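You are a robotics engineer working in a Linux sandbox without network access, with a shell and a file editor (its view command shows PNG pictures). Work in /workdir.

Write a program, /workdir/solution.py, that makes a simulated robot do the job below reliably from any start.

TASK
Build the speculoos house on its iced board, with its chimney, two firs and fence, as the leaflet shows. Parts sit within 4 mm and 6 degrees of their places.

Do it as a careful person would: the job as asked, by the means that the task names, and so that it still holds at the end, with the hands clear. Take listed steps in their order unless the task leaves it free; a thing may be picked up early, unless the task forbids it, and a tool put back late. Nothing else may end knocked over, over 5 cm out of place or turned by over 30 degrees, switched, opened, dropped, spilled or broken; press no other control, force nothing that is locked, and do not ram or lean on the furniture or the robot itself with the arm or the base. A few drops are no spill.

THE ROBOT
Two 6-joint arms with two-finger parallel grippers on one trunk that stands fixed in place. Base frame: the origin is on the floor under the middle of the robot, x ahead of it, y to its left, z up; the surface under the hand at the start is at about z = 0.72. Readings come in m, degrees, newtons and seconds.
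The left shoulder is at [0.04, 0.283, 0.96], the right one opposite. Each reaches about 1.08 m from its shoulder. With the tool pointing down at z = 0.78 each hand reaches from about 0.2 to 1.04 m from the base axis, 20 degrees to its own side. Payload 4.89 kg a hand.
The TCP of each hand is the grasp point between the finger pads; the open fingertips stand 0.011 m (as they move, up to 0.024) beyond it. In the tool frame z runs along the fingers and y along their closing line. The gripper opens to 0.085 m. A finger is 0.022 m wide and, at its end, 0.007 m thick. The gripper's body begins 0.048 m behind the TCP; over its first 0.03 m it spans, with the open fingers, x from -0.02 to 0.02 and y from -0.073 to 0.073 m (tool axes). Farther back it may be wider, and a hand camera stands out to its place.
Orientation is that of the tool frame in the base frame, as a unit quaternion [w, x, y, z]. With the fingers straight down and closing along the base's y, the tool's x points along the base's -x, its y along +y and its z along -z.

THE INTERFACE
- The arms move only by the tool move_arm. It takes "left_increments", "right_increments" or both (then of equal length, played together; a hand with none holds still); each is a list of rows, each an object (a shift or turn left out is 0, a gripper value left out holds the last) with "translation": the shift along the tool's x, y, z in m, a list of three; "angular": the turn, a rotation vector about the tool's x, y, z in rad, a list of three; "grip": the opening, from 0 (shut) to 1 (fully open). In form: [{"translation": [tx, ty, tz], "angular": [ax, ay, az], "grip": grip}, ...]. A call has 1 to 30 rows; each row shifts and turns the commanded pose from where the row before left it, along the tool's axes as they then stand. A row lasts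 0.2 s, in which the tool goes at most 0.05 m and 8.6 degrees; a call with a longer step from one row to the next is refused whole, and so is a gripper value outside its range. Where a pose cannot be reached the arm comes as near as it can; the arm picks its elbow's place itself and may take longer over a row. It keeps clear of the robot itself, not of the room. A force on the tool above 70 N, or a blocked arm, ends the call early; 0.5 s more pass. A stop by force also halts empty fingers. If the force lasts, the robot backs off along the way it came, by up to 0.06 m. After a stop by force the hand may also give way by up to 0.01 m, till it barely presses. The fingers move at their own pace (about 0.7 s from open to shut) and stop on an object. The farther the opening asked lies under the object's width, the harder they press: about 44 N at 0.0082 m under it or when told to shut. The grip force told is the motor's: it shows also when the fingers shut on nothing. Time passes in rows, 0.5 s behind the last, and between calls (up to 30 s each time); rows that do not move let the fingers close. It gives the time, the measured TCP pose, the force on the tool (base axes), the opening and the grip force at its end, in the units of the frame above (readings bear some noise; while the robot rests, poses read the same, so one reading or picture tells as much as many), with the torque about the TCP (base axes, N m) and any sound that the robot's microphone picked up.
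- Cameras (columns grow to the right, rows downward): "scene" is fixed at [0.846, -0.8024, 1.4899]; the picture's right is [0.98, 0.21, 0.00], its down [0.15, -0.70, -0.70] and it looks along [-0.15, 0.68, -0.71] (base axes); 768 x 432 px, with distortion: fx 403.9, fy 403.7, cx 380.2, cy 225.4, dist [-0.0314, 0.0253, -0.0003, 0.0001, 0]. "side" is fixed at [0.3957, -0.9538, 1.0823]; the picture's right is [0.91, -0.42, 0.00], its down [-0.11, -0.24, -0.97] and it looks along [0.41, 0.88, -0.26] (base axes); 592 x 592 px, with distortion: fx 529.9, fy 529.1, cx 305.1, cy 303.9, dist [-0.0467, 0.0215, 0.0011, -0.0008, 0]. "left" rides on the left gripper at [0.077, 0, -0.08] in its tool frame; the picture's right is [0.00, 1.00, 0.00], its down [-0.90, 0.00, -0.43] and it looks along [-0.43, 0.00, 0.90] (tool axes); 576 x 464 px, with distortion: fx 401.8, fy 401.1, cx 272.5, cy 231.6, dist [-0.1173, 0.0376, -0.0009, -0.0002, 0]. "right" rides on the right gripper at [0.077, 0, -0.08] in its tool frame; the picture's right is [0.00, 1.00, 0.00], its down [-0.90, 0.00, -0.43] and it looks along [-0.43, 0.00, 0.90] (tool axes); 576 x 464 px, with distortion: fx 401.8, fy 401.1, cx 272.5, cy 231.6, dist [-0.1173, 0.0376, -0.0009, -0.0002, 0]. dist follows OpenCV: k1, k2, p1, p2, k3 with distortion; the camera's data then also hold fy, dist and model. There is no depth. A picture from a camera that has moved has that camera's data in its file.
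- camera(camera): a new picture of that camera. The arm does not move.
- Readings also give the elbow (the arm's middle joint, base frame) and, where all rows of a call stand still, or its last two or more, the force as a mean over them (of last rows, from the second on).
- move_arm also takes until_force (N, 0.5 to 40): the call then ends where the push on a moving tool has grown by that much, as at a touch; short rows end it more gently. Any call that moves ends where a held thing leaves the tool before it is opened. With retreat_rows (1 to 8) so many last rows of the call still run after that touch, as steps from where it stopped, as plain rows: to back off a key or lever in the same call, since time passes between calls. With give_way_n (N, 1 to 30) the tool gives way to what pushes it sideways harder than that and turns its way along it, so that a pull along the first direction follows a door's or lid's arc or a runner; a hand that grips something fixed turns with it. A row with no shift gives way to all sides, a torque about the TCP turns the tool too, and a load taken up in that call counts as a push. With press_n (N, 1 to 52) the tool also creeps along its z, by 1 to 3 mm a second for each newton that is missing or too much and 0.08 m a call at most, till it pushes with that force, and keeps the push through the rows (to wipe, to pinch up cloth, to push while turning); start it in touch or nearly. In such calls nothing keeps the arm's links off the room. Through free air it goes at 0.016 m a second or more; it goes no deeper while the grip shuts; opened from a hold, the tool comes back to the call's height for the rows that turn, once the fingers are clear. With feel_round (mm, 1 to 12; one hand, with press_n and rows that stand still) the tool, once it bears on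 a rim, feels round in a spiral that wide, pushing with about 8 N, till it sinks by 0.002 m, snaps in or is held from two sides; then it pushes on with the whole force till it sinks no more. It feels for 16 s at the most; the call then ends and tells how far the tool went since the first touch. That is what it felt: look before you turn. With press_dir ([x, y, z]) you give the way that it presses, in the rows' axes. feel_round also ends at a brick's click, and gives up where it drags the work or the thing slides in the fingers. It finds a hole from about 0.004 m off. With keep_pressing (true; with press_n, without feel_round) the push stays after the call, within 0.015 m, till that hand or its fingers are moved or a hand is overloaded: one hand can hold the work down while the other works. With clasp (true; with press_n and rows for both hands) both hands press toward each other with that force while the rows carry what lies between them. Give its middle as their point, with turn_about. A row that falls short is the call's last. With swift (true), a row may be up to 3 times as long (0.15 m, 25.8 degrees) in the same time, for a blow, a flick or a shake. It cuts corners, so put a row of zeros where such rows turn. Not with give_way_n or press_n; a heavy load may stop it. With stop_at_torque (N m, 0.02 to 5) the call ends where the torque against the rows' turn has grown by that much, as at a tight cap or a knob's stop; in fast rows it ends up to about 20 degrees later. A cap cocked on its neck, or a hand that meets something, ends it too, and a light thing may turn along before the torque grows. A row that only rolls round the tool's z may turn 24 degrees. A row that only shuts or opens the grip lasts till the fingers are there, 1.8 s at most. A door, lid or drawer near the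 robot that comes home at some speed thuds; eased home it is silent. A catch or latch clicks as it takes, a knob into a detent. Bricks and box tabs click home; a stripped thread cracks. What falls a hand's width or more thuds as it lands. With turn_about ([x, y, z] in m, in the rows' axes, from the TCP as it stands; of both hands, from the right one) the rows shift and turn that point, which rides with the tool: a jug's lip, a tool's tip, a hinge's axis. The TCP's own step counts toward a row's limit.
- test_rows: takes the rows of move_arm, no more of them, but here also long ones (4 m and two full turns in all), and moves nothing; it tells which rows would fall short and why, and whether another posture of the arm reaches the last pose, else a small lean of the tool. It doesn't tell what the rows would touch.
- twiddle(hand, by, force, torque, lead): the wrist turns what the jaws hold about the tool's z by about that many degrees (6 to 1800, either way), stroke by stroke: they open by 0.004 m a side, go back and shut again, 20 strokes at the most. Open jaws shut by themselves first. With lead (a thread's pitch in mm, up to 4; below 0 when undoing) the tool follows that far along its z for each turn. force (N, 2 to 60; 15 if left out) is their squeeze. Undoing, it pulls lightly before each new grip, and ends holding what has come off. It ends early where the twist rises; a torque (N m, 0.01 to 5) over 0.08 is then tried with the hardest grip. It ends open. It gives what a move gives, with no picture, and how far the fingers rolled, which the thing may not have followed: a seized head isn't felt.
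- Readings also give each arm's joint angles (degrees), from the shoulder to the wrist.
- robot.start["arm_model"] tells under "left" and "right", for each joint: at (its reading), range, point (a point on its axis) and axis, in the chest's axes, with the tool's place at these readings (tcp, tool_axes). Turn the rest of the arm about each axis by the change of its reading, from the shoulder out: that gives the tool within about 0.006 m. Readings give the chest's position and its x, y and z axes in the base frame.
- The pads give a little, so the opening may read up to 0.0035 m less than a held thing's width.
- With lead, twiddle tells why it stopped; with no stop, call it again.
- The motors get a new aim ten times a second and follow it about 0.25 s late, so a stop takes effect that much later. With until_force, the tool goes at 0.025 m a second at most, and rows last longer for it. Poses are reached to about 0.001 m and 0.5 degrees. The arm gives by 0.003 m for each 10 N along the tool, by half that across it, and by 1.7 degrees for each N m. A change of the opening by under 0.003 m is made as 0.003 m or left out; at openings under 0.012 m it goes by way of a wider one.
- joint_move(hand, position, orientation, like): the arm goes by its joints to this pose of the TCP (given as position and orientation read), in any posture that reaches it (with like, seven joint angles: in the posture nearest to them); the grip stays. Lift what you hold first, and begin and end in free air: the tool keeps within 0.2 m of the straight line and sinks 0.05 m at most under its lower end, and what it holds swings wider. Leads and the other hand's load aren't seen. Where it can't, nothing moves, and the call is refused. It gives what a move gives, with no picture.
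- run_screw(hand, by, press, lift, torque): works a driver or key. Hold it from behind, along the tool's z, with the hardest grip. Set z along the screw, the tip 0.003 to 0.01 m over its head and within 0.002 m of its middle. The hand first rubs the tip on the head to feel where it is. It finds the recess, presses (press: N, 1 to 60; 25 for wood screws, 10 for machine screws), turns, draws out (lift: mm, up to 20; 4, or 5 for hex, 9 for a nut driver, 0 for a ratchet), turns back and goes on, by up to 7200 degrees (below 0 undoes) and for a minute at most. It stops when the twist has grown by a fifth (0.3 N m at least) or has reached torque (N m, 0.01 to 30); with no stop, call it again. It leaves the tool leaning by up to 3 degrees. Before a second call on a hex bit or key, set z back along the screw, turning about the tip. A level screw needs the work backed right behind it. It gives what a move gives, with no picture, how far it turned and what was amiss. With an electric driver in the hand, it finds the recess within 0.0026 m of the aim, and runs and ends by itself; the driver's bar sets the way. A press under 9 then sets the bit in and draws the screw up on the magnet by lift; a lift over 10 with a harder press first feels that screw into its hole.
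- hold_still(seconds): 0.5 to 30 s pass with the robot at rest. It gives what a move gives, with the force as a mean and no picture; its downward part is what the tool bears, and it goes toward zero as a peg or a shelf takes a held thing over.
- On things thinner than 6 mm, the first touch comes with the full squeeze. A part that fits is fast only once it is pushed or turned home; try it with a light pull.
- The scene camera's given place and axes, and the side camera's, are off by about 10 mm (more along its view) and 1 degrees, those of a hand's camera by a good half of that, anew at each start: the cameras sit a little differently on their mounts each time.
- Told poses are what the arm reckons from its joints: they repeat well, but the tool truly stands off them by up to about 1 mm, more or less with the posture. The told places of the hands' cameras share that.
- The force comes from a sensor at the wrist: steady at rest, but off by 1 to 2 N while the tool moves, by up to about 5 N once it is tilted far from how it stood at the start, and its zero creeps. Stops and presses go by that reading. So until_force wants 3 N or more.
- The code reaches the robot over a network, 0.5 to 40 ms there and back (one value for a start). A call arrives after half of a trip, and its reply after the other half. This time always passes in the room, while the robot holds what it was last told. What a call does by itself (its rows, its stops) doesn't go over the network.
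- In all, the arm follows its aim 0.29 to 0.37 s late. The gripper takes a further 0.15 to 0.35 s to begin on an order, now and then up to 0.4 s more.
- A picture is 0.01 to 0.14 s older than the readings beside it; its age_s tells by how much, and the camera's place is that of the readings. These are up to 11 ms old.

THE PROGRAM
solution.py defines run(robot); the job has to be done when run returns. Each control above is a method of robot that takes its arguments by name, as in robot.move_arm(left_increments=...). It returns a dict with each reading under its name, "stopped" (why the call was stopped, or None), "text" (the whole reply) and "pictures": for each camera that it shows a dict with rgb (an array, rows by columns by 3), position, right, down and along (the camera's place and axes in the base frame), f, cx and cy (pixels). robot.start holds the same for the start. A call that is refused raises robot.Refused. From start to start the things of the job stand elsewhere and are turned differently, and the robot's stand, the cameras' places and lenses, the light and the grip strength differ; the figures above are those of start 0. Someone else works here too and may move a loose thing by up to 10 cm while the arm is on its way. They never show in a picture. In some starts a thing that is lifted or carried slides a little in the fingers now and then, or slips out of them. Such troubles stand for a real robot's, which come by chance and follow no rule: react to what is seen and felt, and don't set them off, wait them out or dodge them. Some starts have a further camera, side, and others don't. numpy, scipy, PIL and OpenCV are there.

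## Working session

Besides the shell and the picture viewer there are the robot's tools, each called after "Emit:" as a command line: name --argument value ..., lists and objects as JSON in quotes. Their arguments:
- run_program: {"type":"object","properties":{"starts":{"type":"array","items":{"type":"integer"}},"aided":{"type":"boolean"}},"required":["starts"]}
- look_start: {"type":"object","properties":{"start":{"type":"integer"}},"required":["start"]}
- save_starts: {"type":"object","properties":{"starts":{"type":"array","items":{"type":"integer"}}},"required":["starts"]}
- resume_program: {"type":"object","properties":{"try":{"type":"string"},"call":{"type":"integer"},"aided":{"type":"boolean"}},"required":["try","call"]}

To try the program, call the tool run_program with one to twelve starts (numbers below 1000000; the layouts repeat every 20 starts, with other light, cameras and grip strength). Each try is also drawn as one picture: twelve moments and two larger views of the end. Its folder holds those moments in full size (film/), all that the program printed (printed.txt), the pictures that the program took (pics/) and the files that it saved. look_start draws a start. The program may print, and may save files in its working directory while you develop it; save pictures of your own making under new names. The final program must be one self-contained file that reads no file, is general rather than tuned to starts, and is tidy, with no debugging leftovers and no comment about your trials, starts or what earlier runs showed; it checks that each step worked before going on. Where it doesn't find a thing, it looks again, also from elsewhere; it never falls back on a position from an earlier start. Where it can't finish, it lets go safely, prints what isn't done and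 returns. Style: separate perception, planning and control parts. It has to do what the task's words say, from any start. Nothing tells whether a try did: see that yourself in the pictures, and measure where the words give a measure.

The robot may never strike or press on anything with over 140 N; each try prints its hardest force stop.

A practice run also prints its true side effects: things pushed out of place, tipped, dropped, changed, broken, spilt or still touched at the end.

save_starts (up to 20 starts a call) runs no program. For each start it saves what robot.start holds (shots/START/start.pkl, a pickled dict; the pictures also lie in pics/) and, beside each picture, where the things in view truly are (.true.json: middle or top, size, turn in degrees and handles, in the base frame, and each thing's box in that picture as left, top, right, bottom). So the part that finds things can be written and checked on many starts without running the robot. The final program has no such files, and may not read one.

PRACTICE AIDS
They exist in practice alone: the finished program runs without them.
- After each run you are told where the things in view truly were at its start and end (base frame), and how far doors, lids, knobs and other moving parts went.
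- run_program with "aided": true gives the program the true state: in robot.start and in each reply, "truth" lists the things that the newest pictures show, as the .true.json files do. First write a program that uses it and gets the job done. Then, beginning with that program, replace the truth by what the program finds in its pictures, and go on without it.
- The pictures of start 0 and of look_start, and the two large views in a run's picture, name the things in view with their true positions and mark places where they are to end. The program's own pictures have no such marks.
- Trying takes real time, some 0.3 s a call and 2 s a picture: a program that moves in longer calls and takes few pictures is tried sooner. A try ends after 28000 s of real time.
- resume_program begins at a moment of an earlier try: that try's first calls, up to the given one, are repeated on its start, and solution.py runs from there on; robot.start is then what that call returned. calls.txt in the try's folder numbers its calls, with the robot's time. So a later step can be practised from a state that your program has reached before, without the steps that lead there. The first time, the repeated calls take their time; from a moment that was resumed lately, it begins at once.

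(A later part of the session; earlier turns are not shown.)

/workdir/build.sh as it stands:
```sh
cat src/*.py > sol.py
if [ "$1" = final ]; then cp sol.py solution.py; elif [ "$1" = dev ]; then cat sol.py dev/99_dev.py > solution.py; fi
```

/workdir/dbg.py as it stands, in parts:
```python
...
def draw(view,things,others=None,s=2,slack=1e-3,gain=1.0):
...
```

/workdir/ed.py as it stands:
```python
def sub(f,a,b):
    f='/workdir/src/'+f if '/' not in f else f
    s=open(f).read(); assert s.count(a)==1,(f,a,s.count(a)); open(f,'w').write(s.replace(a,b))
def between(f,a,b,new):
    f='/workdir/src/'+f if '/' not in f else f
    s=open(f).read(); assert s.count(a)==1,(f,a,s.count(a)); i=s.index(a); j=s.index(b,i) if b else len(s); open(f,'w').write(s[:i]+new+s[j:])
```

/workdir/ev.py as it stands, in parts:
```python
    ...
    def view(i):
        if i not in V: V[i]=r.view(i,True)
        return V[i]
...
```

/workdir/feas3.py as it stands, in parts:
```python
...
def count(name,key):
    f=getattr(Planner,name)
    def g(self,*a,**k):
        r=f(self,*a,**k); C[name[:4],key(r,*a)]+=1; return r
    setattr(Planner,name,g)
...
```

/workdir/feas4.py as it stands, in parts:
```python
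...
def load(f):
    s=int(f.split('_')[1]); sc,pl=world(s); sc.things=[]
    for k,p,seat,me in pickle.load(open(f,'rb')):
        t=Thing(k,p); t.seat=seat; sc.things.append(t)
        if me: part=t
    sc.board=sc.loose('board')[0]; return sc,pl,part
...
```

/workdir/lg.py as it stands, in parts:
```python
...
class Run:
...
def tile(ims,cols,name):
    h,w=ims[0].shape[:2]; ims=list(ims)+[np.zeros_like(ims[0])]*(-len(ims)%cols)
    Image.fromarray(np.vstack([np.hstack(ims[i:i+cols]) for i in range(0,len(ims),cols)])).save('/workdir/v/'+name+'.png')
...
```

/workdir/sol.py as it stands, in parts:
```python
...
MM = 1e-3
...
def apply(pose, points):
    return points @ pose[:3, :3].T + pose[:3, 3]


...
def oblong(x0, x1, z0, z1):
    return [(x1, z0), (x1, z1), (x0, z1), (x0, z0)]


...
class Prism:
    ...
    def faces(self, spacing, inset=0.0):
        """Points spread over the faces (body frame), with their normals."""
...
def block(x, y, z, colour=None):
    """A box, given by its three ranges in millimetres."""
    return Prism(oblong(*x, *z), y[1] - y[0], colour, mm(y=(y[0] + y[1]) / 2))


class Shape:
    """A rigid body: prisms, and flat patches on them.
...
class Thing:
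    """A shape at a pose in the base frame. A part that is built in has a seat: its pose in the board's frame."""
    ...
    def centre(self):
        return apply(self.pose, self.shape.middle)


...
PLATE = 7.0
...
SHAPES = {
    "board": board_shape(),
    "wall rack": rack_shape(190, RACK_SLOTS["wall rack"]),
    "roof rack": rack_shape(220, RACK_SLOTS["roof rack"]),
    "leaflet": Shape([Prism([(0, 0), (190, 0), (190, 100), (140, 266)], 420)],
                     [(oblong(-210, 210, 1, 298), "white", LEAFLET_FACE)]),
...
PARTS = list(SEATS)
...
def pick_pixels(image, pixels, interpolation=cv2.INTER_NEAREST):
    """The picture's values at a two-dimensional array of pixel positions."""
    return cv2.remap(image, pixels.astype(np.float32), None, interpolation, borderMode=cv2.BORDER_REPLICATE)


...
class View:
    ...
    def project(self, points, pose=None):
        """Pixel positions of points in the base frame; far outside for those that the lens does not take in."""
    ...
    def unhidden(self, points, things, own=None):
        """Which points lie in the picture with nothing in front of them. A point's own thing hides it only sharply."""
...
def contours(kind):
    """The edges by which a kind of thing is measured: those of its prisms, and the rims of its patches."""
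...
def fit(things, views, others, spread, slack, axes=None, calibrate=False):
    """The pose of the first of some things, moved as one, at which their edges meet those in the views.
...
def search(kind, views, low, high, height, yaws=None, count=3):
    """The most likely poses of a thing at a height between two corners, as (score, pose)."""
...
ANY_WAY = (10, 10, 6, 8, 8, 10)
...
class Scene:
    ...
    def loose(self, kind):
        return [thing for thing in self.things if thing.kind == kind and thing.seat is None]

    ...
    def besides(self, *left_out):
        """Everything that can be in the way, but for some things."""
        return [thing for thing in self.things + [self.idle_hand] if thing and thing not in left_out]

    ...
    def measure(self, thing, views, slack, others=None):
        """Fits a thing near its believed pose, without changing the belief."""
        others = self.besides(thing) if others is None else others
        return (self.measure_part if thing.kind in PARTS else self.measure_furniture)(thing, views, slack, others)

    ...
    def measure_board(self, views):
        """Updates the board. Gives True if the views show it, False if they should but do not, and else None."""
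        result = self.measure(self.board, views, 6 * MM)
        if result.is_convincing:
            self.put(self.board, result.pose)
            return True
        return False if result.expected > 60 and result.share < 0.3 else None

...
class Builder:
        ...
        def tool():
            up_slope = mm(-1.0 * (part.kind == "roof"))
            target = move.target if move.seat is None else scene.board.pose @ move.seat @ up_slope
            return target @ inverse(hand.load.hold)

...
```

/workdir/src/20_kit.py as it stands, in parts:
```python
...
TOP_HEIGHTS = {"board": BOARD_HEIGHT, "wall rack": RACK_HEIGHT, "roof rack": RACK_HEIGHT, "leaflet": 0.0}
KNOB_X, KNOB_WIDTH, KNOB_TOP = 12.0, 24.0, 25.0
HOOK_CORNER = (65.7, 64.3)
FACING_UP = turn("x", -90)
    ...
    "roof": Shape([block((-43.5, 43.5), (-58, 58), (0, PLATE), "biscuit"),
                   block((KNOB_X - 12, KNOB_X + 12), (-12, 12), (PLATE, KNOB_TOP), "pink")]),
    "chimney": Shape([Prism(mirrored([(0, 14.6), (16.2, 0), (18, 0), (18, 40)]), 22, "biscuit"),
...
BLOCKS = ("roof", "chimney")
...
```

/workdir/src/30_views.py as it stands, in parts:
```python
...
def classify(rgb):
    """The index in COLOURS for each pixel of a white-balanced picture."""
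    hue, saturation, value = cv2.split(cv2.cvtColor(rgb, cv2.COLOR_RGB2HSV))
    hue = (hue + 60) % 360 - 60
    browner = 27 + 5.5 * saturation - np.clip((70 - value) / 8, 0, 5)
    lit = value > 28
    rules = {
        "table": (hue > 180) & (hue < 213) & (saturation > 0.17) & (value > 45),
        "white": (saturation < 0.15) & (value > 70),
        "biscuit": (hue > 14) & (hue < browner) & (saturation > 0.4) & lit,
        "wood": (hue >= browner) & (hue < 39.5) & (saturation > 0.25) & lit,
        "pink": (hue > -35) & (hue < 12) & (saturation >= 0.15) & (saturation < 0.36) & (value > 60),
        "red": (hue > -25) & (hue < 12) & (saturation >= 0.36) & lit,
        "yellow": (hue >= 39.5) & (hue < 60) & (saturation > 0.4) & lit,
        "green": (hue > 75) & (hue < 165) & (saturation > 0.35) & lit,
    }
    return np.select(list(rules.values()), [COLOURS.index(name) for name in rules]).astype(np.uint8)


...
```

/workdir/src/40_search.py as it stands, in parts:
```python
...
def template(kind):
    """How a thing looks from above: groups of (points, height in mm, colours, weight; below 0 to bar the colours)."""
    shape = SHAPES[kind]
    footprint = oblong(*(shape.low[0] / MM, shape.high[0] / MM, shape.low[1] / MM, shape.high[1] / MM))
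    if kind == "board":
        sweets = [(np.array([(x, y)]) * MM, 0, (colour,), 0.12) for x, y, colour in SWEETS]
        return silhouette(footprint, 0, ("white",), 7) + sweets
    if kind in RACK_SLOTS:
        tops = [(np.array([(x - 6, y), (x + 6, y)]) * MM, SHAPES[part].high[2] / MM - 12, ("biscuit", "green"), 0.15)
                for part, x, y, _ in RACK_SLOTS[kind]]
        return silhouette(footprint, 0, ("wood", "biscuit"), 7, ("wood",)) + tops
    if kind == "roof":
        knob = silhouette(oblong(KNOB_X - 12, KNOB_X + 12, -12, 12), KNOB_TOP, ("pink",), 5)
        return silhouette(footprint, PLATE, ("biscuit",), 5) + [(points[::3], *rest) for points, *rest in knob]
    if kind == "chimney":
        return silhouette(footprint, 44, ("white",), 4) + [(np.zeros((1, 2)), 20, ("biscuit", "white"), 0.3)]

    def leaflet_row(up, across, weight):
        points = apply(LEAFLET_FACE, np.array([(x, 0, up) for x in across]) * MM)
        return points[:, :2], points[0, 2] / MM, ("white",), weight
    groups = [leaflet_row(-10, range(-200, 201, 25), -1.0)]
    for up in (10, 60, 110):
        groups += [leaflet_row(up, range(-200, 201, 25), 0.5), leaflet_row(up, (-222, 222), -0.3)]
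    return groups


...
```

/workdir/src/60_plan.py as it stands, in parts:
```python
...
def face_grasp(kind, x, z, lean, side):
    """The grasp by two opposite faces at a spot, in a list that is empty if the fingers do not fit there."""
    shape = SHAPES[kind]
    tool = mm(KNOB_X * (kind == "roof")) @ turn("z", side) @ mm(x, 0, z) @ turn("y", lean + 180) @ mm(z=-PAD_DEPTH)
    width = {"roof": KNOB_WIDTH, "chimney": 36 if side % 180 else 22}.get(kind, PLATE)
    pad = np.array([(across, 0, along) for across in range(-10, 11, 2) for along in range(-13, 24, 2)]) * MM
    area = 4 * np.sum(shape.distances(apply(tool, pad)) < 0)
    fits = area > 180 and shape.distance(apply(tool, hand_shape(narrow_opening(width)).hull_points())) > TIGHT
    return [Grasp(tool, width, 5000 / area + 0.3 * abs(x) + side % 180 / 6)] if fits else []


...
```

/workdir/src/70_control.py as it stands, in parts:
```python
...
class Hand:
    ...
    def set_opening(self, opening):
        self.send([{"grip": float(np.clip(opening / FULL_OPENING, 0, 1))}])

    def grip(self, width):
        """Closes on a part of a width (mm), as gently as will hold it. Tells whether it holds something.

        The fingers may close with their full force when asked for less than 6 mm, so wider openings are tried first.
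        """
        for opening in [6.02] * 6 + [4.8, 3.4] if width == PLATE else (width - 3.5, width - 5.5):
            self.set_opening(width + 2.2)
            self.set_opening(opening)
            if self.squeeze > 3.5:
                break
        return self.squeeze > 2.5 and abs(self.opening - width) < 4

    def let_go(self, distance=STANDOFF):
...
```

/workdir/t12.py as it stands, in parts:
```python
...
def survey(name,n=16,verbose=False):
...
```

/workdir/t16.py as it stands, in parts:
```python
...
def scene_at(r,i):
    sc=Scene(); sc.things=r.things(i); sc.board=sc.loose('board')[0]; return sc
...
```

View /workdir/v/a.png

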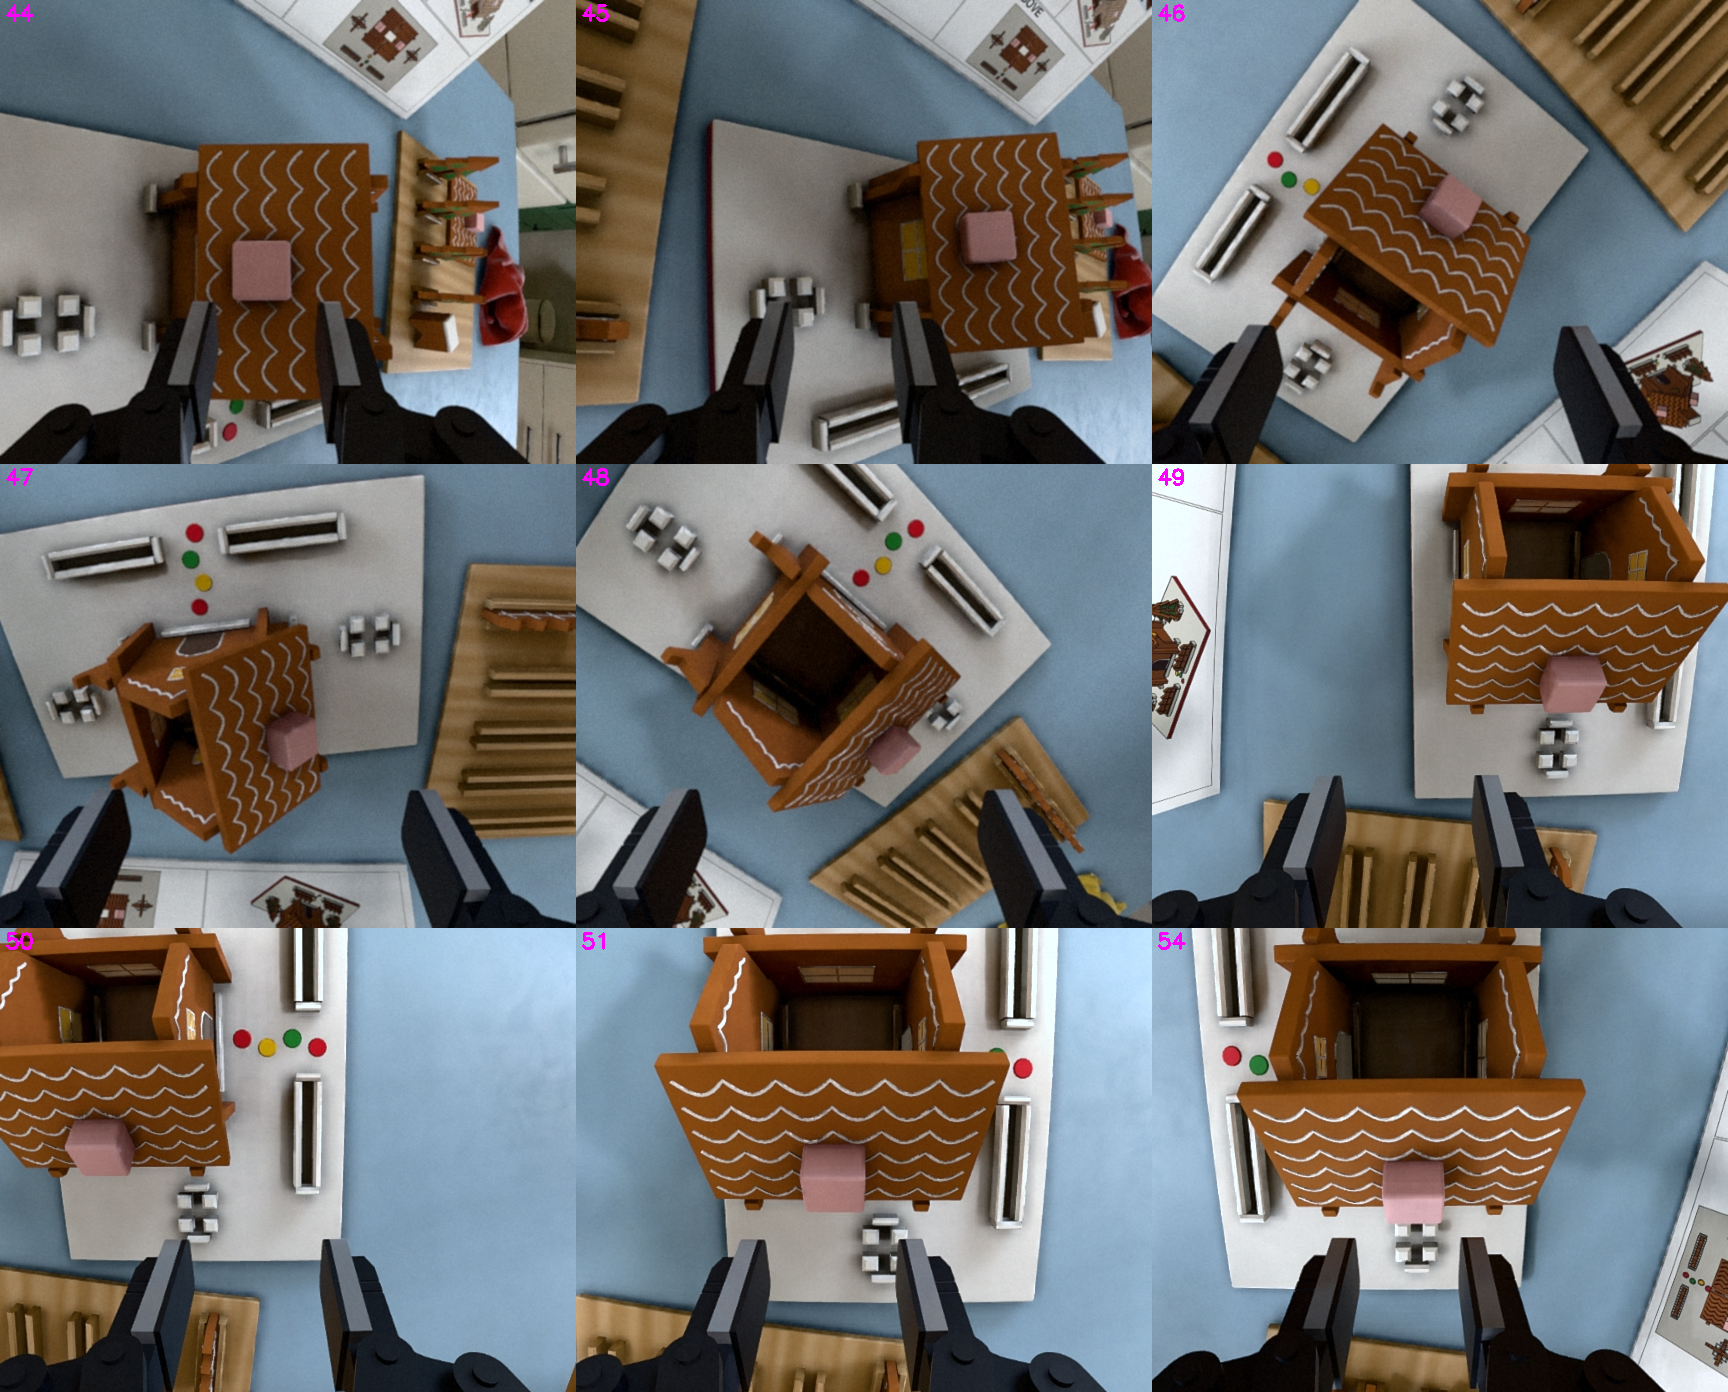

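```bash
cd /workdir && cat > t27.py <<'E'
import glob,re,pickle,numpy as np
from lg import *
for d in sorted(glob.glob('runs/01[456]_*')):
    L=open(d+'/trace.txt').read().split('\n'); log=pickle.load(open(d+'/log.pkl','rb')); out=[]
    for i,l in enumerate(L):
        if 'TAKE roof' in l or 'TAKE chimney' in l:
            j=next((k for k in range(i+1,len(L)) if 'TAKE' in L[k]),len(L)); blk=L[i:j]
            g=[re.search(r'grip \w+ (\S+) mm (\S+) N',b) for b in blk]; g=[x for x in g if x]
            if not g: continue
            h=[re.search(r'held \w+ (\d+)',b) for b in blk]; h=[x for x in h if x]
            ax='?'
            if h:
                H=log[int(h[0][1])]['held'][1]; ax='x' if abs(H[1,0])>.7 else 'y'
            m=[re.search(r'measure (roof|chimney).* (\d+)/(\d+) err',b) for b in blk]; m=[x for x in m if x]
            out.append('%s%s %s/%s %.2f'%(l.split()[2][0],ax,g[0][1],g[0][2],int(m[-1][2])/int(m[-1][3])))
    print(d[5:8],d[-3:],' | '.join(out))
E
python3 t27.py; grep -n "" runs/016_start147/calls.txt | awk -F'[ ,]' '{print}' | sed -n 1,3p
```

```text
014 104 ry 23.2/17.9 0.84 | ry 23.2/16.6 0.60 | c? 21.6/18.2 0.97 | c? 35.2/13.3 0.87 | cy 21.6/16.3 0.80
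014 105 ry 23.7/10.6 0.68 | r? 23.7/11.6 0.91 | ry 23.7/11.1 0.87 | cy 21.6/11.5 0.94
014 106 ry 23.6/18.4 0.82 | ry 23.6/18.1 0.81 | cy 21.6/19.9 0.86
014 107 rx 25.1/16.2 0.72 | ry 23.8/10.2 0.79 | cy 21.5/11.2 0.95
014 108 ry 23.8/14.0 0.88 | ry 23.0/16.1 0.66 | cy 21.6/14.4 0.88
014 110 ry 23.8/12.8 0.88 | ry 23.8/12.7 0.76 | cy 21.6/13.5 0.89
014 111 ry 23.8/9.6 0.92 | ry 23.8/10.2 0.82 | cy 21.6/9.3 0.96
014 112 ry 23.6/10.9 0.91 | ry 23.6/12.4 0.75 | cy 21.6/11.6 0.81
014 113 ry 23.5/16.3 0.83 | ry 23.5/16.1 0.78 | cy 21.6/17.1 0.96
014 116 ry 23.6/17.3 0.69 | ry 23.6/15.5 0.64 | cx 35.3/15.0 0.81
014 117 rx 25.6/14.6 0.85 | ry 23.7/7.5 0.91 | cy 21.6/8.8 0.96
014 118 ry 23.5/17.5 0.97 | ry 23.5/15.0 0.74 | cy 21.5/16.3 0.86
015 120 ry 23.7/13.5 0.85 | ry 23.7/15.8 0.70 | cy 21.6/16.1 0.88
015 121 ry 23.7/11.3 0.77 | ry 23.7/11.0 0.82 | cy 21.6/13.0 0.95
015 122 ry 23.5/9.3 0.82 | ry 23.5/10.5 0.80 | cy 21.6/10.2 0.69
015 123 ry 23.7/9.3 0.77 | ry 23.7/10.0 0.87 | cy 21.6/11.3 0.97
015 124 ry 23.6/11.0 0.86 | ry 23.6/11.2 0.71 | cy 21.7/10.7 0.93
015 129 ry 23.5/12.1 0.86 | ry 23.5/10.6 0.86 | cx 35.7/11.7 0.94
015 134 ry 23.7/10.0 0.72 | r? 23.7/10.3 0.81 | ry 23.7/9.7 0.88 | c? 21.6/11.6 0.91 | cx 35.7/9.0 0.84
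015 135 ry 23.6/10.8 0.76 | ry 23.6/11.6 0.88 | cy 21.7/10.7 0.96
015 136 ry 23.6/11.6 0.87 | ry 23.6/11.8 0.44 | cx 35.5/8.9 0.92
015 137 rx 24.8/19.6 0.80 | ry 23.6/12.2 0.91 | cy 21.6/14.9 0.85
015 138 ry 23.7/14.2 0.94 | ry 23.7/15.6 0.85 | cy 21.6/13.5 0.95
015 139 ry 23.5/15.6 0.83 | ry 23.5/17.6 0.77 | cx 35.4/14.2 0.90
016 142 ry 23.7/9.9 0.83 | ry 23.7/11.2 0.80 | cy 21.6/10.8 0.90
016 145 ry 23.5/10.6 0.68 | ry 23.5/12.4 0.93 | cy 21.6/12.5 0.94
016 146 ry 23.5/12.9 0.82 | ry 23.5/13.5 0.82 | cy 21.6/12.6 0.87
016 147 rx 23.0/11.9 0.50 | ry 23.8/14.1 0.70 | ry 23.0/14.8 0.66 | ry 23.8/15.0 0.81 | cy 21.1/16.3 0.92
016 148 ry 23.5/12.7 0.77 | ry 23.5/14.1 0.54 | cy 21.5/15.7 0.95
016 149 ry 23.5/8.1 0.87 | ry 23.5/8.1 0.82 | cx 35.5/6.7 0.94
016 150 ry 23.7/11.0 0.90 | r? 23.7/11.2 0.85 | ry 23.7/11.1 0.85 | cy 21.6/11.9 0.95
016 151 ry 23.6/11.9 0.90 | ry 23.6/11.8 0.82 | cy 21.6/11.8 0.97
016 152 ry 23.6/9.7 0.90 | ry 23.6/10.6 0.83 | cy 21.6/10.5 0.90
016 153 ry 23.5/10.1 0.91 | ry 23.5/11.2 0.84 | cy 21.6/12.5 0.93
016 156 ry 23.8/10.9 0.90 | ry 23.8/10.8 0.68 | cx 35.1/10.6 0.91
016 157 rx 25.5/11.9 0.84 | ry 23.7/8.2 0.94 | cy 21.6/8.3 0.88
1:1 1.1 s move_arm
2:2 2.1 s move_arm
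3:3 3.2 s move_arm
```

```bash
cd /workdir && cat t16.py | head -20 && cat > t28.py <<'E'
import sol,re,sys
from t16 import *
cases=[]
for d in sorted(glob.glob('runs/016_*')):
    if '147' in d: continue
    r=Run(d[5:]); T=open(d+'/trace.txt').read()
    for m in re.finditer(r'measure roof \[(\d+), (\d+)\]',T):
        ids=[int(m[1]),int(m[2])]; nxt=min(ids[-1]+1,len(r.log)-1)
        views=[r.view(i) for i in ids]; sc=scene_at(r,ids[-1])
        t=min([t for t in sc.things if t.kind=='roof'],key=lambda t:np.linalg.norm(views[0].tool[:3,3]-t.centre))
        cases.append((views,sc,t))
print(len(cases))
def score(x0=0,x1=24,hy=12,top=25,L=43.5,W=58):
    sol.SHAPES['roof']=Shape([block((-L,L),(-W,W),(0,PLATE),'biscuit'),block((x0,x1),(-hy,hy),(PLATE,top),'pink')]); sol.contours.cache_clear()
    c=e=0; sh=[]
    for views,sc,t in cases:
        f=fit([Thing('roof',t.pose)],views,sc.besides(t),ANY_WAY,4*MM); c+=f.count; e+=f.expected; sh.append(f.share)
    return '%d %.3f min %.2f'%(c,c/e,min(sh))
for kw in eval(sys.argv[1]): print(kw,score(**kw),flush=True)
E
export OMP_NUM_THREADS=1; python3 t28.py "[{},dict(x0=-1,x1=25),dict(x0=-2,x1=24),dict(x0=0,x1=26),dict(x0=-1,x1=25,top=24),dict(x0=-1,x1=25,top=26)]" > f1.txt & python3 t28.py "[dict(x0=-1,x1=25,L=44),dict(x0=-1,x1=25,L=43),dict(x0=-1,x1=25,W=58.5),dict(x0=-1,x1=25,W=57.5),dict(x0=-1,x1=25,hy=12.5),dict(x0=-1,x1=25,hy=11.5)]" > f2.txt; wait; cat f1.txt f2.txt
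```

```text
# measure_held against truth
from lg import *
import sys,time
np.set_printoptions(suppress=True,linewidth=200,precision=1)
def scene_at(r,i):
    sc=Scene(); sc.things=r.things(i); sc.board=sc.loose('board')[0]; return sc
if __name__=='__main__':
  for s in sys.argv[1:]:
    r=Run('013_start'+s); prev=None; n=0; bad=0; weak=0
    for i,e in enumerate(r.log):
        if not e['held']: prev=None; continue
        kind,hold=e['held']; sc=scene_at(r,i)
        if prev is None:
            H0=hold; idx=min((k for k,t in enumerate(sc.things) if t.kind==kind),key=lambda k:apart(sc.things[k].pose,e['tool']@hold)[0])
        part=sc.things[idx]; part.pose=e['tool']@H0
        ts=[t for t in e['truth'] or [] if NAMES.get(t['name'])==kind]
        if not ts: continue
        t=min(ts,key=lambda t:np.linalg.norm(part.centre-t['centre'])); d=(np.array(t['centre'])-part.centre)*1e3
        if prev is None: d0=d; t0=t['tilt']-tilt(part.pose)
        prev=1
45
{} 25812 0.826 min 0.54
{'x0': -1, 'x1': 25} 26825 0.865 min 0.54
{'x0': -2, 'x1': 24} 26805 0.879 min 0.55
{'x0': 0, 'x1': 26} 23271 0.736 min 0.52
{'x0': -1, 'x1': 25, 'top': 24} 26889 0.833 min 0.55
{'x0': -1, 'x1': 25, 'top': 26} 25389 0.848 min 0.54
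45
{'x0': -1, 'x1': 25, 'L': 44} 26748 0.867 min 0.55
{'x0': -1, 'x1': 25, 'L': 43} 24818 0.780 min 0.52
{'x0': -1, 'x1': 25, 'W': 58.5} 26163 0.847 min 0.55
{'x0': -1, 'x1': 25, 'W': 57.5} 27392 0.859 min 0.55
{'x0': -1, 'x1': 25, 'hy': 12.5} 26882 0.843 min 0.55
{'x0': -1, 'x1': 25, 'hy': 11.5} 26465 0.861 min 0.54
```

```bash
cd /workdir && export OMP_NUM_THREADS=1; python3 t28.py "[dict(x0=-1.5,x1=24.5),dict(x0=-1.5,x1=24.5,top=24.5),dict(x0=-1.5,x1=24.5,L=43.75),dict(x0=-1.5,x1=24.5,W=57.7),dict(x0=-1.5,x1=24.5,L=44)]" > f1.txt & python3 t28.py "[dict(x0=-1.5,x1=24.5,L=43.75,W=57.7),dict(x0=-1.5,x1=24.5,L=43.75,W=57.7,top=24.5),dict(x0=-2,x1=24,L=43.75,W=57.7),dict(x0=-2,x1=24,L=43.75,W=57.7,top=24.5),dict(x0=-2.5,x1=23.5,L=43.75,W=57.7)]" > f2.txt; wait; cat f1.txt f2.txt; grep -B6 -A3 "NOTE found # roof" runs/016_start148/trace.txt | cut -c1-160; grep -B4 -A3 "NOTE found # roof" runs/015_start136/trace.txt | cut -c1-160
```

```text
45
{'x0': -1.5, 'x1': 24.5} 26902 0.878 min 0.55
{'x0': -1.5, 'x1': 24.5, 'top': 24.5} 27360 0.882 min 0.55
{'x0': -1.5, 'x1': 24.5, 'L': 43.75} 27004 0.878 min 0.55
{'x0': -1.5, 'x1': 24.5, 'W': 57.7} 27189 0.876 min 0.55
{'x0': -1.5, 'x1': 24.5, 'L': 44} 26772 0.873 min 0.55
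45
{'x0': -1.5, 'x1': 24.5, 'L': 43.75, 'W': 57.7} 27268 0.873 min 0.56
{'x0': -1.5, 'x1': 24.5, 'L': 43.75, 'W': 57.7, 'top': 24.5} 27996 0.878 min 0.56
{'x0': -2, 'x1': 24, 'L': 43.75, 'W': 57.7} 27038 0.873 min 0.55
{'x0': -2, 'x1': 24, 'L': 43.75, 'W': 57.7, 'top': 24.5} 27899 0.879 min 0.55
{'x0': -2.5, 'x1': 23.5, 'L': 43.75, 'W': 57.7} 26683 0.865 min 0.54
 514.8    measure board [48] [0.1 0.  0.6] [-0.  0.  0.] 111/111 
 518.2    measure board [49] [ 0.2  0.  -0. ] [-0. -0. -0.] 136/136 
 518.2    held roof 49 [ 0.1  0.4 -0. ] [-0.  -0.   0.1] 179/347
 524.1    felt off [0.1 1.1 2.8] stopped sq 14.9
 534.6    measure board [50, 51] [ 0.1  0.4 -0. ] [-0.   0.  -0.1] 334/350 
 534.6    measure roof [50, 51] [ 1.3 -0.5 -0. ] [ 0.2 -0.   0.2] 361/670 err [ 0. -1. -1.] tilt 42/42 yaw 0
 550.3 NOTE found # roof [52, 53, 54] [707.7 -65.7 825.7] y91.1 t[-42.    0.1]  err [-0. -1. -0.] tilt 42/42 yaw 0
 550.3 PLACED
 550.3 TAKE chimney right [ 576.4 -311.3  730. ] y-34.2 t[0. 0.] spot [ 0.  0. 32.] lean 0 w22
 564.7    measure chimney [55] [-3.5 -3.6  0.1] [-0.   0.  -0.2] 243/248 err [-1. -0.  1.] tilt 0/0 yaw 1
 497.5    TRUE in hand roof [0.8 0.  1.7 0.2]
 499.6    felt off [-0.4 -0.1  4.7] stopped sq 10.9
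 509.1    measure board [51, 52] [ 0.1 -0.8 -0.6] [ 0.  -0.  -0.4] 311/314 
 509.1    measure roof [51, 52] [ 0.6 -0.8  0.3] [ 0.2 -0.   0. ] 304/692 err [-0.  2.  0.] tilt 42/42 yaw -0
 525.5 NOTE found # roof [53, 54, 55] [715.1  15.5 825.5] y176.3 t[-42.   -0.1]  err [-0.  1. -0.] tilt 42/42 yaw -1
 525.5 PLACED
 525.5 TAKE chimney right [ 716.3 -173.7  731.1] y87.5 t[0. 0.] spot [ 0.  0. 32.] lean 0 w36
 537.7    measure chimney [56] [ 2.   1.4 -0.1] [0.  0.  0.6] 209/217 err [-1.  0.  2.] tilt 0/0 yaw 0
```

```bash
cd /workdir && python3 - <<'E'
from ed import *
sub('20_kit.py','KNOB_X, KNOB_WIDTH, KNOB_TOP = 12.0, 24.0, 25.0\n','KNOB_X, KNOB_TOP = 11.5, 24.5\n')
sub('20_kit.py','block((KNOB_X - 12, KNOB_X + 12), (-12, 12), (PLATE, KNOB_TOP), "pink")','block((KNOB_X - 13, KNOB_X + 13), (-12, 12), (PLATE, KNOB_TOP), "pink")')
sub('40_search.py','oblong(KNOB_X - 12, KNOB_X + 12, -12, 12)','oblong(KNOB_X - 13, KNOB_X + 13, -12, 12)')
sub('60_plan.py','''    width = {"roof": KNOB_WIDTH, "chimney": 36 if side % 180 else 22}.get(kind, PLATE)
''','''    width = {"roof": (24, 26), "chimney": (22, 36)}[kind][side % 180 > 0] if kind in BLOCKS else PLATE
''')
E
sh build.sh; cat > t29.py <<'E'
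from t16 import *
def crop(im,c,h):
    H,W=im.shape[:2]; x=int(np.clip(c[0],h,W-h)); y=int(np.clip(c[1],h,H-h)); return im[y-h:y+h,x-h:x+h]
ims=[]
for run,ids in (('016_start148',(50,51)),('015_start136',(51,52))):
    r=Run(run); views=[r.view(i) for i in ids]; sc=scene_at(r,ids[-1])
    t=min([t for t in sc.things if t.kind=='roof'],key=lambda t:np.linalg.norm(views[0].tool[:3,3]-t.centre))
    sc.measure_board(views); f=sc.measure(t,views,8*MM); print(f[1:]); t.pose=f.pose
    for v in views:
        print('  single',fit([t],[v],sc.besides(t),ANY_WAY,3*MM)[1:])
        im=draw(v,[t],sc.things,s=2,slack=1.5e-3); ims.append(crop(im,v.project(t.centre[None])[0]*2,400))
tile(ims,2,'a')
E
python3 t29.py
```

```text
(360, np.int64(672))
  single (161, np.int64(311))
  single (190, np.int64(379))
(452, np.int64(618))
  single (239, np.int64(322))
  single (181, np.int64(275))
```

View /workdir/v/a.png

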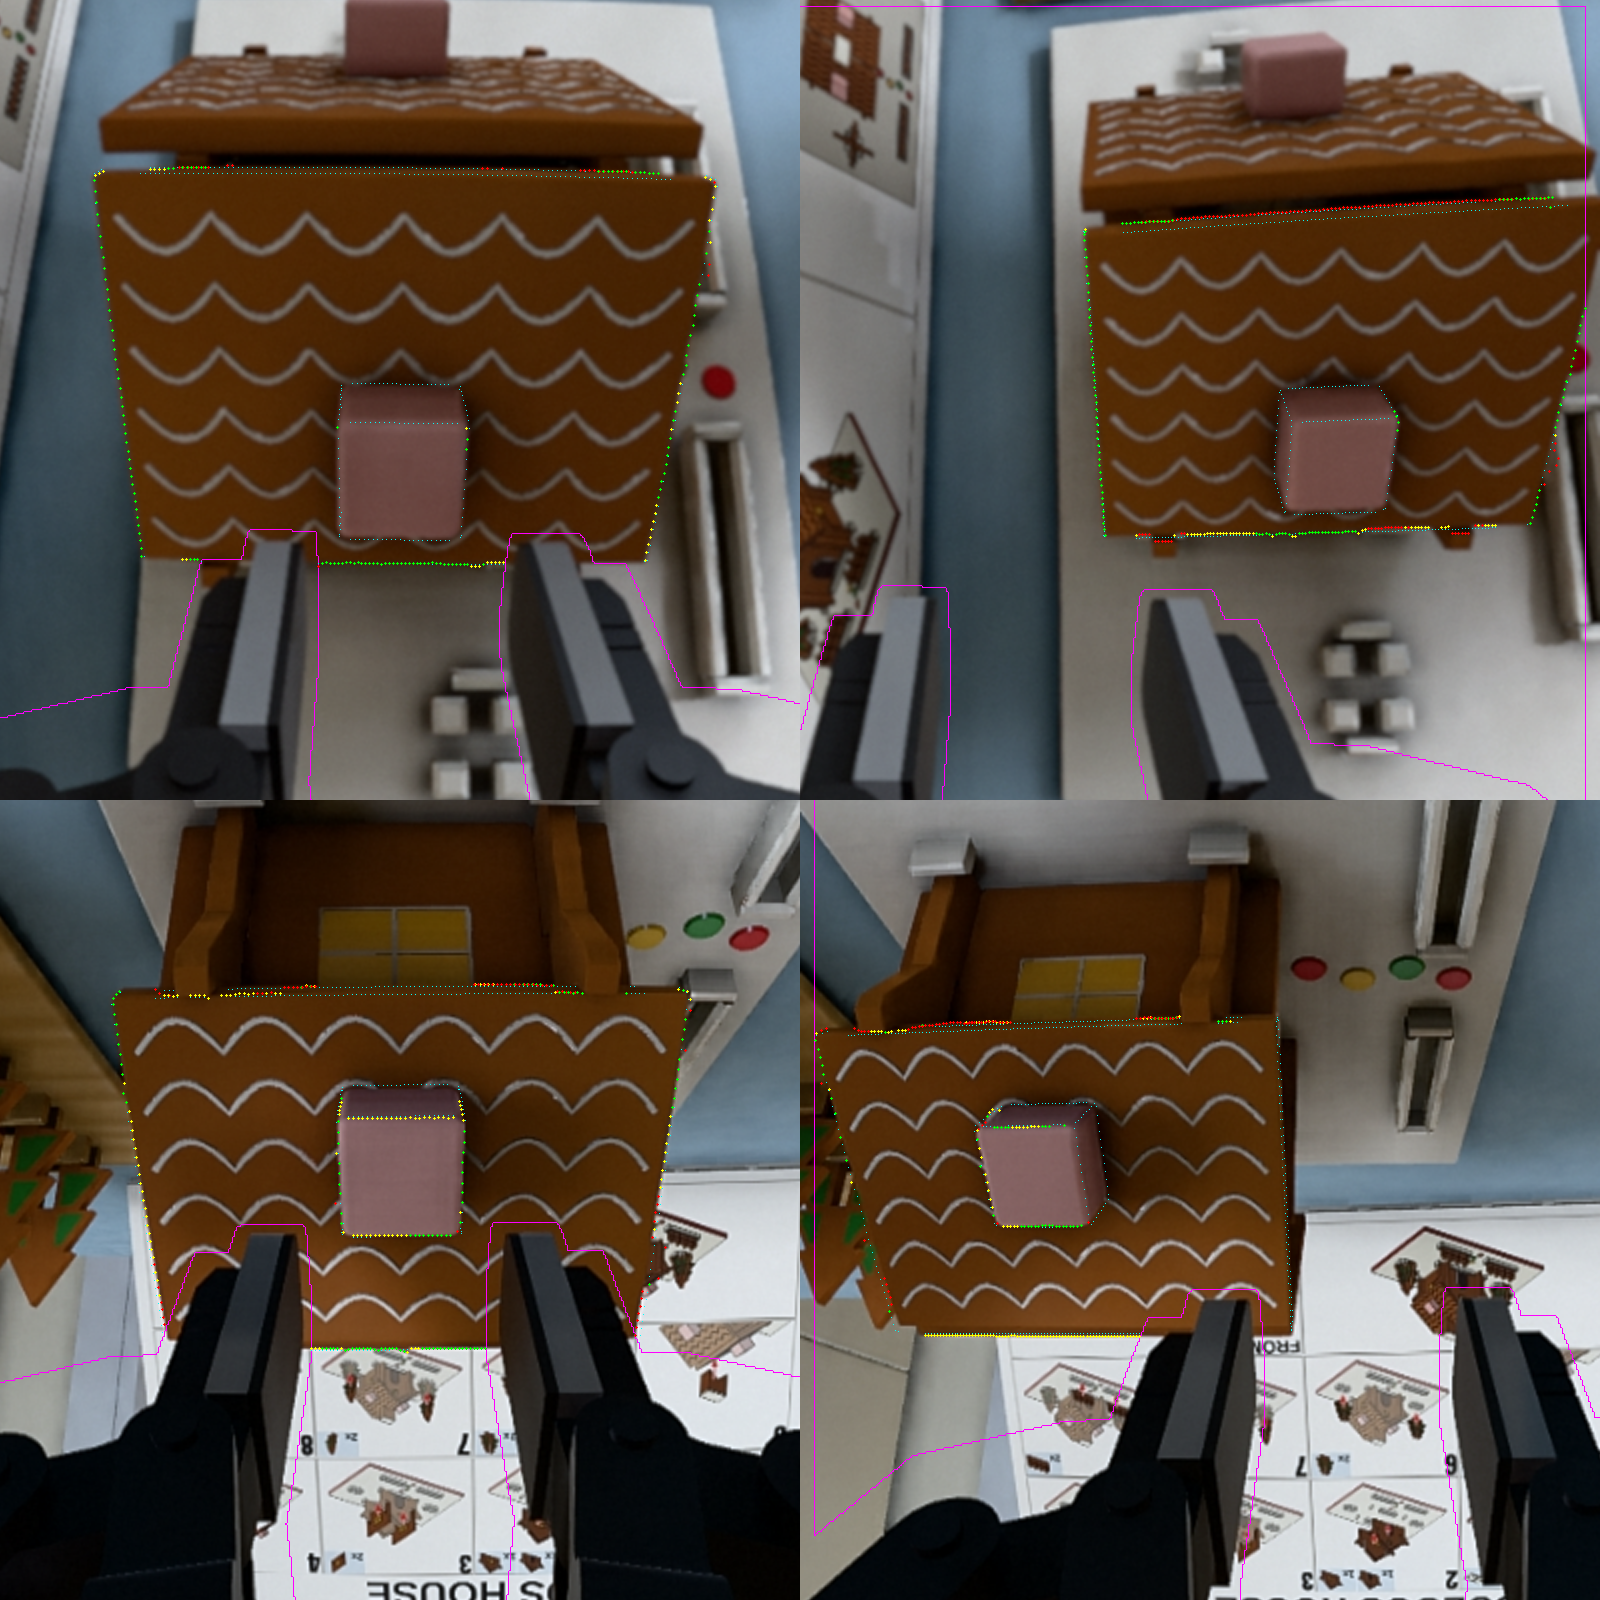

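```bash
cd /workdir && cat > t30.py <<'E'
import re
from t16 import *
P=lambda a:np.round(np.percentile(a,[3,50,97]),2) if len(a) else ''
for d in sorted(glob.glob('runs/01[56]_*')):
    r=Run(d[5:]); T=open(d+'/trace.txt').read(); K=[]; R=[]
    for m in re.finditer(r'measure roof \[(\d+), (\d+)\]',T):
        for i in (int(m[1]),int(m[2])):
            v=r.view(i); sc=scene_at(r,min(int(m[2])+1,len(r.log)-1)); sc0=scene_at(r,i)
            t=min([t for t in sc0.things if t.kind=='roof'],key=lambda t:np.linalg.norm(v.tool[:3,3]-t.centre))
            pts,n=t.shape.prisms[1].faces(3*MM,3*MM); keep=(pts[:,2]>.012)&(np.abs(pts-(.0115,0,.016))*(1-np.abs(n))<(.008,.008,.005)).all(1); pts=apply(t.pose,pts[keep])
            ok=v.unhidden(pts,[t],t); hsv=cv2.cvtColor(cv2.GaussianBlur(v.rgb,(0,0),.6),cv2.COLOR_RGB2HSV)
            if ok.any(): K.append(pick_pixels(hsv,v.project(pts[ok])[None])[0])
            s=apply(sc0.board.pose,np.array([(3,-34,.6),(-3,-85,.6)])*MM); ok=v.unhidden(s,[t for t in sc0.things if t.kind in PARTS])
            if ok.any(): R.append(pick_pixels(hsv,v.project(s[ok])[None])[0])
    K=np.concatenate(K); R=np.concatenate(R) if R else np.zeros((0,3)); K[:,0]=(K[:,0]+60)%360-60
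    print(d[-3:],'knob h',P(K[:,0]),'s',P(K[:,1]),'v',P(K[:,2]),'red s',P(R[:,1]))
E
python3 t30.py
```

```text
120 knob h [-9.9  1.3 15.7] s [0.2 0.3 0.7] v [ 67.7 147.  228.8] red s [0.9 1.  1. ]
121 knob h [-9.8  0.8 14.5] s [0.2 0.3 0.6] v [ 80.5 151.  208.7] red s [0.8 0.9 0.9]
122 knob h [-12.6  -2.4  23.1] s [0.2 0.2 0.8] v [ 64.9 151.8 236.8] red s [0.2 0.9 0.9]
123 knob h [ -8.2   1.1 203.9] s [0.2 0.3 0.6] v [ 65.1 130.1 185.5] red s [0.7 0.8 0.9]
124 knob h [-11.1  -1.7  10.3] s [0.2 0.3 0.5] v [ 79.6 160.2 237. ] red s [0.8 0.9 1. ]
129 knob h [-12.7  -2.7  14.4] s [0.2 0.2 0.6] v [ 59.7 158.8 250.7] red s [0.  0.9 0.9]
134 knob h [-15.   -4.7  14. ] s [0.2 0.2 0.6] v [ 77.4 149.4 226.9] red s [0.9 0.9 0.9]
135 knob h [-18.3  -5.7  14.5] s [0.2 0.2 0.6] v [ 77.2 158.5 221.4] red s [0.7 0.8 0.9]
136 knob h [-13.1   0.4  10.5] s [0.2 0.3 0.5] v [ 72.8 136.9 172.9] red s [0.7 0.8 0.9]
137 knob h [-10.3  -2.8  23.2] s [0.2 0.3 0.7] v [ 75.1 147.1 219.3] red s [0.9 0.9 0.9]
138 knob h [-8.7 -3.1 11.9] s [0.2 0.2 0.5] v [ 99.4 169.  217.7] red s [0.8 0.9 1. ]
139 knob h [-16.9  -4.9  12.5] s [0.2 0.2 0.5] v [ 90.3 161.1 210.9] red s [0.9 0.9 0.9]
142 knob h [-11.3  -2.   13. ] s [0.2 0.2 0.6] v [ 80.  151.1 206.7] red s [0.2 0.9 1. ]
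145 knob h [-14.7  -6.4  18. ] s [0.2 0.3 0.7] v [ 72.3 152.1 248.4] red s [0.9 0.9 1. ]
146 knob h [-11.1  -4.2   9.7] s [0.2 0.2 0.5] v [ 90.8 159.7 215.8] red s [0.9 0.9 0.9]
147 knob h [-14.3  -3.9  23.6] s [0.2 0.2 0.8] v [ 69.2 158.7 234.7] red s [0.8 0.9 1. ]
148 knob h [-9.8 -5.7 11. ] s [0.2 0.2 0.5] v [ 79.8 181.8 228.7] red s [0.9 0.9 0.9]
149 knob h [-10.   -1.2  12.4] s [0.2 0.2 0.6] v [ 69.2 141.  195. ] red s [0.  0.9 0.9]
150 knob h [-9.9 -1.4 12.6] s [0.2 0.3 0.5] v [ 69.8 132.3 193.5] red s [0.8 0.9 0.9]
151 knob h [-14.3  -5.1  13.7] s [0.2 0.2 0.5] v [ 66.4 160.5 219.1] red s [0.9 0.9 1. ]
152 knob h [-12.7  -5.2  16.5] s [0.2 0.2 0.5] v [ 68.5 165.3 236. ] red s [0.8 0.9 0.9]
153 knob h [-7.7  0.2 21.9] s [0.2 0.3 0.8] v [ 80.2 149.  214.7] red s [0.8 0.9 0.9]
156 knob h [-19.3  -4.6  15.1] s [0.2 0.2 0.5] v [ 70.7 150.4 167.2] red s [0.7 0.8 0.9]
157 knob h [-12.7  -5.9  13.2] s [0.2 0.2 0.5] v [ 85.5 156.6 250.5] red s [0.9 0.9 0.9]
```

```bash
cd /workdir && export OMP_NUM_THREADS=1; python3 t28.py "[dict(x0=-1.5,x1=24.5,top=24.5)]" > f1.txt; python3 - <<'E'
from ed import *
sub('30_views.py','(saturation < 0.36) & (value > 60)','(saturation < 0.56) & (value > 50)')
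sub('30_views.py','(saturation >= 0.36) & lit','(saturation >= 0.56) & lit')
sub('70_control.py','''        The fingers may close with their full force when asked for less than 6 mm, so wider openings are tried first.
        """
        for opening in [6.02] * 6 + [4.8, 3.4] if width == PLATE else (width - 3.5, width - 5.5):
            self.set_opening(width + 2.2)
            self.set_opening(opening)
            if self.squeeze > 3.5:
                break
''','''        The fingers may close with their full force when asked for less than 6 mm, so wider openings are tried first.
        """
        openings = [6.02] * 6 + [4.8, 3.4] if width == PLATE else [width - depth for depth in (2.4, 3.5, 5)]
        for opening in openings:
            self.set_opening(width + 2.2)
            self.set_opening(opening)
            if self.squeeze > (3.5 if width == PLATE else 6.0):
                break
''')
E
sh build.sh; python3 t28.py "[dict(x0=-1.5,x1=24.5,top=24.5),dict(x0=-1.5,x1=24.5,top=25),dict(x0=-1.5,x1=24.5,top=24)]" >> f1.txt & python3 t28.py "[dict(x0=-1,x1=25,top=24.5),dict(x0=-2,x1=24,top=24.5),dict(x0=-1,x1=25,top=25)]" > f2.txt; wait; cat f1.txt f2.txt; python3 t29.py; cat t12.py | head -40
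```

```text
45
{'x0': -1.5, 'x1': 24.5, 'top': 24.5} 27360 0.882 min 0.55
45
{'x0': -1.5, 'x1': 24.5, 'top': 24.5} 28805 0.909 min 0.80
{'x0': -1.5, 'x1': 24.5, 'top': 25} 28415 0.911 min 0.79
{'x0': -1.5, 'x1': 24.5, 'top': 24} 29663 0.903 min 0.77
45
{'x0': -1, 'x1': 25, 'top': 24.5} 28835 0.881 min 0.77
{'x0': -2, 'x1': 24, 'top': 24.5} 28751 0.906 min 0.74
{'x0': -1, 'x1': 25, 'top': 25} 28409 0.895 min 0.78
(535, np.int64(718))
  single (243, np.int64(279))
  single (269, np.int64(345))
(516, np.int64(619))
  single (268, np.int64(322))
  single (238, np.int64(302))
# offline survey check on logged views
from lg import *
import sys,time
np.set_printoptions(suppress=True,linewidth=200,precision=1)
def survey(name,n=16,verbose=False):
    r=Run(name)
    vs=[r.view(i,final=True) for i in range(n)]
    sc=Scene(); unknown=Thing("unknown", shift(UP * sc.table), Shape([block((300, 1300), (-800, 800), (0, 135))])); sc.things.append(unknown)
    for c in r.cams.values(): c.mount=np.eye(4)
    sc.board=sc.seek('board',vs[:2],missed=unknown)
    ok=sc.calibrate([vs[1]]+vs[2:8]), sc.calibrate([vs[0]]+vs[9:15]); sc.things=[sc.board]
    miss=sc.take_stock(vs); sc.map_table(vs)
    T={}
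    for e in r.log[:n]:
        for t in e['truth'] or []: T[t['name'],tuple(np.round(t['centre'],2))]=t
    out=[]
    for t in sc.things:
        c=[x for x in T.values() if NAMES.get(x['name'])==t.kind]
        if not c: continue
        x=min(c,key=lambda x:np.linalg.norm(np.array(x['centre'])-t.centre)); d=(t.centre-x['centre'])*1e3
        dy=(heading(t.pose)-x['yaw']+90)%180-90; dt=tilt(t.pose)-x['tilt']
        if verbose or np.abs(d[:2]).max()>2.5 or abs(dy)>2.5 or abs(dt)>3: out.append('%s %s y%.1f t%.1f'%(t.kind,d,dy,dt))
    return r,sc,vs,(ok,miss,out)
if __name__=='__main__':
    for s in sys.argv[1:]:
        t0=time.time(); r,sc,vs,res=survey("013_start"+s,18 if s in "104 118 117 116" else 16); print(s,'%.0fs'%(time.time()-t0),res,flush=True)
```

```bash
cd /workdir; export OMP_NUM_THREADS=1; cat > t31.py <<'E'
from t12 import *
import re
for d in sorted(glob.glob('runs/01[56]_*'))[int(sys.argv[1])::2]:
    T=open(d+'/trace.txt').read(); n=int(re.search(r'measure door gable \[(\d+)',T)[1]); t0=time.time()
    r,sc,vs,res=survey(d[5:],n); print(d[-3:],n,res,'cloths',len(sc.loose('cloth')),T.count(' cloth '),'%.0fs'%(time.time()-t0),flush=True)
E
timeout 560 python3 t31.py 0 > f1.txt 2>&1 & timeout 560 python3 t31.py 1 > f2.txt 2>&1; wait; cat f1.txt f2.txt | sed 's/np.True_/T/g; s/True/T/g' | cut -c1-230
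```

```text
120 16 ((T, T), [], []) cloths 1 2 10s
122 16 ((T, T), [], ['roof rack [-3.2 -0.4  1.6] y-0.2 t0.0', 'forked fir [-2.8 -0.3  2.2] y-0.5 t0.0', 'roof [-3.3 -1.3  1.3] y0.1 t0.0', 'roof [-4.2 -2.2  1.2] y0.1 t0.0']) cloths 1 2 10s
124 16 ((T, T), [], []) cloths 1 2 10s
134 16 ((T, T), [], []) cloths 1 1 10s
136 16 ((T, T), [], ['wall rack [ 0.3 -2.5  0.4] y-0.2 t0.0', 'fence [ 0.4 -2.6  0. ] y-0.6 t0.0', 'fence [ 0.8 -2.5 -0.1] y-0.4 t0.0', 'side wall [ 0.2 -2.6  0.3] y-0.2 t0.0', 'side wall [ 0.6 -2.8  0.4] y-0.3 t0.0', 'chimney [-0
138 18 ((T, T), [], []) cloths 2 2 11s
142 16 ((T, T), [], []) cloths 1 2 9s
146 16 ((T, T), [], []) cloths 1 2 9s
148 16 ((T, T), [], []) cloths 1 2 10s
150 16 ((T, T), [], ['side wall [-2.9 -0.7  2.1] y-1.2 t0.0']) cloths 0 1 9s
152 16 ((T, T), [], []) cloths 1 2 10s
156 16 ((T, T), [], []) cloths 2 2 10s
121 16 ((T, T), [], []) cloths 0 1 10s
123 16 ((T, T), [], []) cloths 0 1 9s
129 16 ((T, T), [], []) cloths 1 2 10s
135 16 ((T, T), [], []) cloths 1 2 10s
137 16 ((T, T), [], []) cloths 1 2 10s
139 16 ((T, T), [], []) cloths 1 2 10s
145 16 ((T, T), [], ['side wall [-2.8 -1.   0.3] y-0.2 t0.0']) cloths 1 1 9s
147 16 ((T, T), [], []) cloths 2 2 9s
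149 16 ((T, T), [], []) cloths 1 2 10s
151 16 ((T, T), [], []) cloths 1 2 10s
153 16 ((T, T), [], []) cloths 1 2 10s
157 16 ((T, T), [], []) cloths 2 2 10s
```

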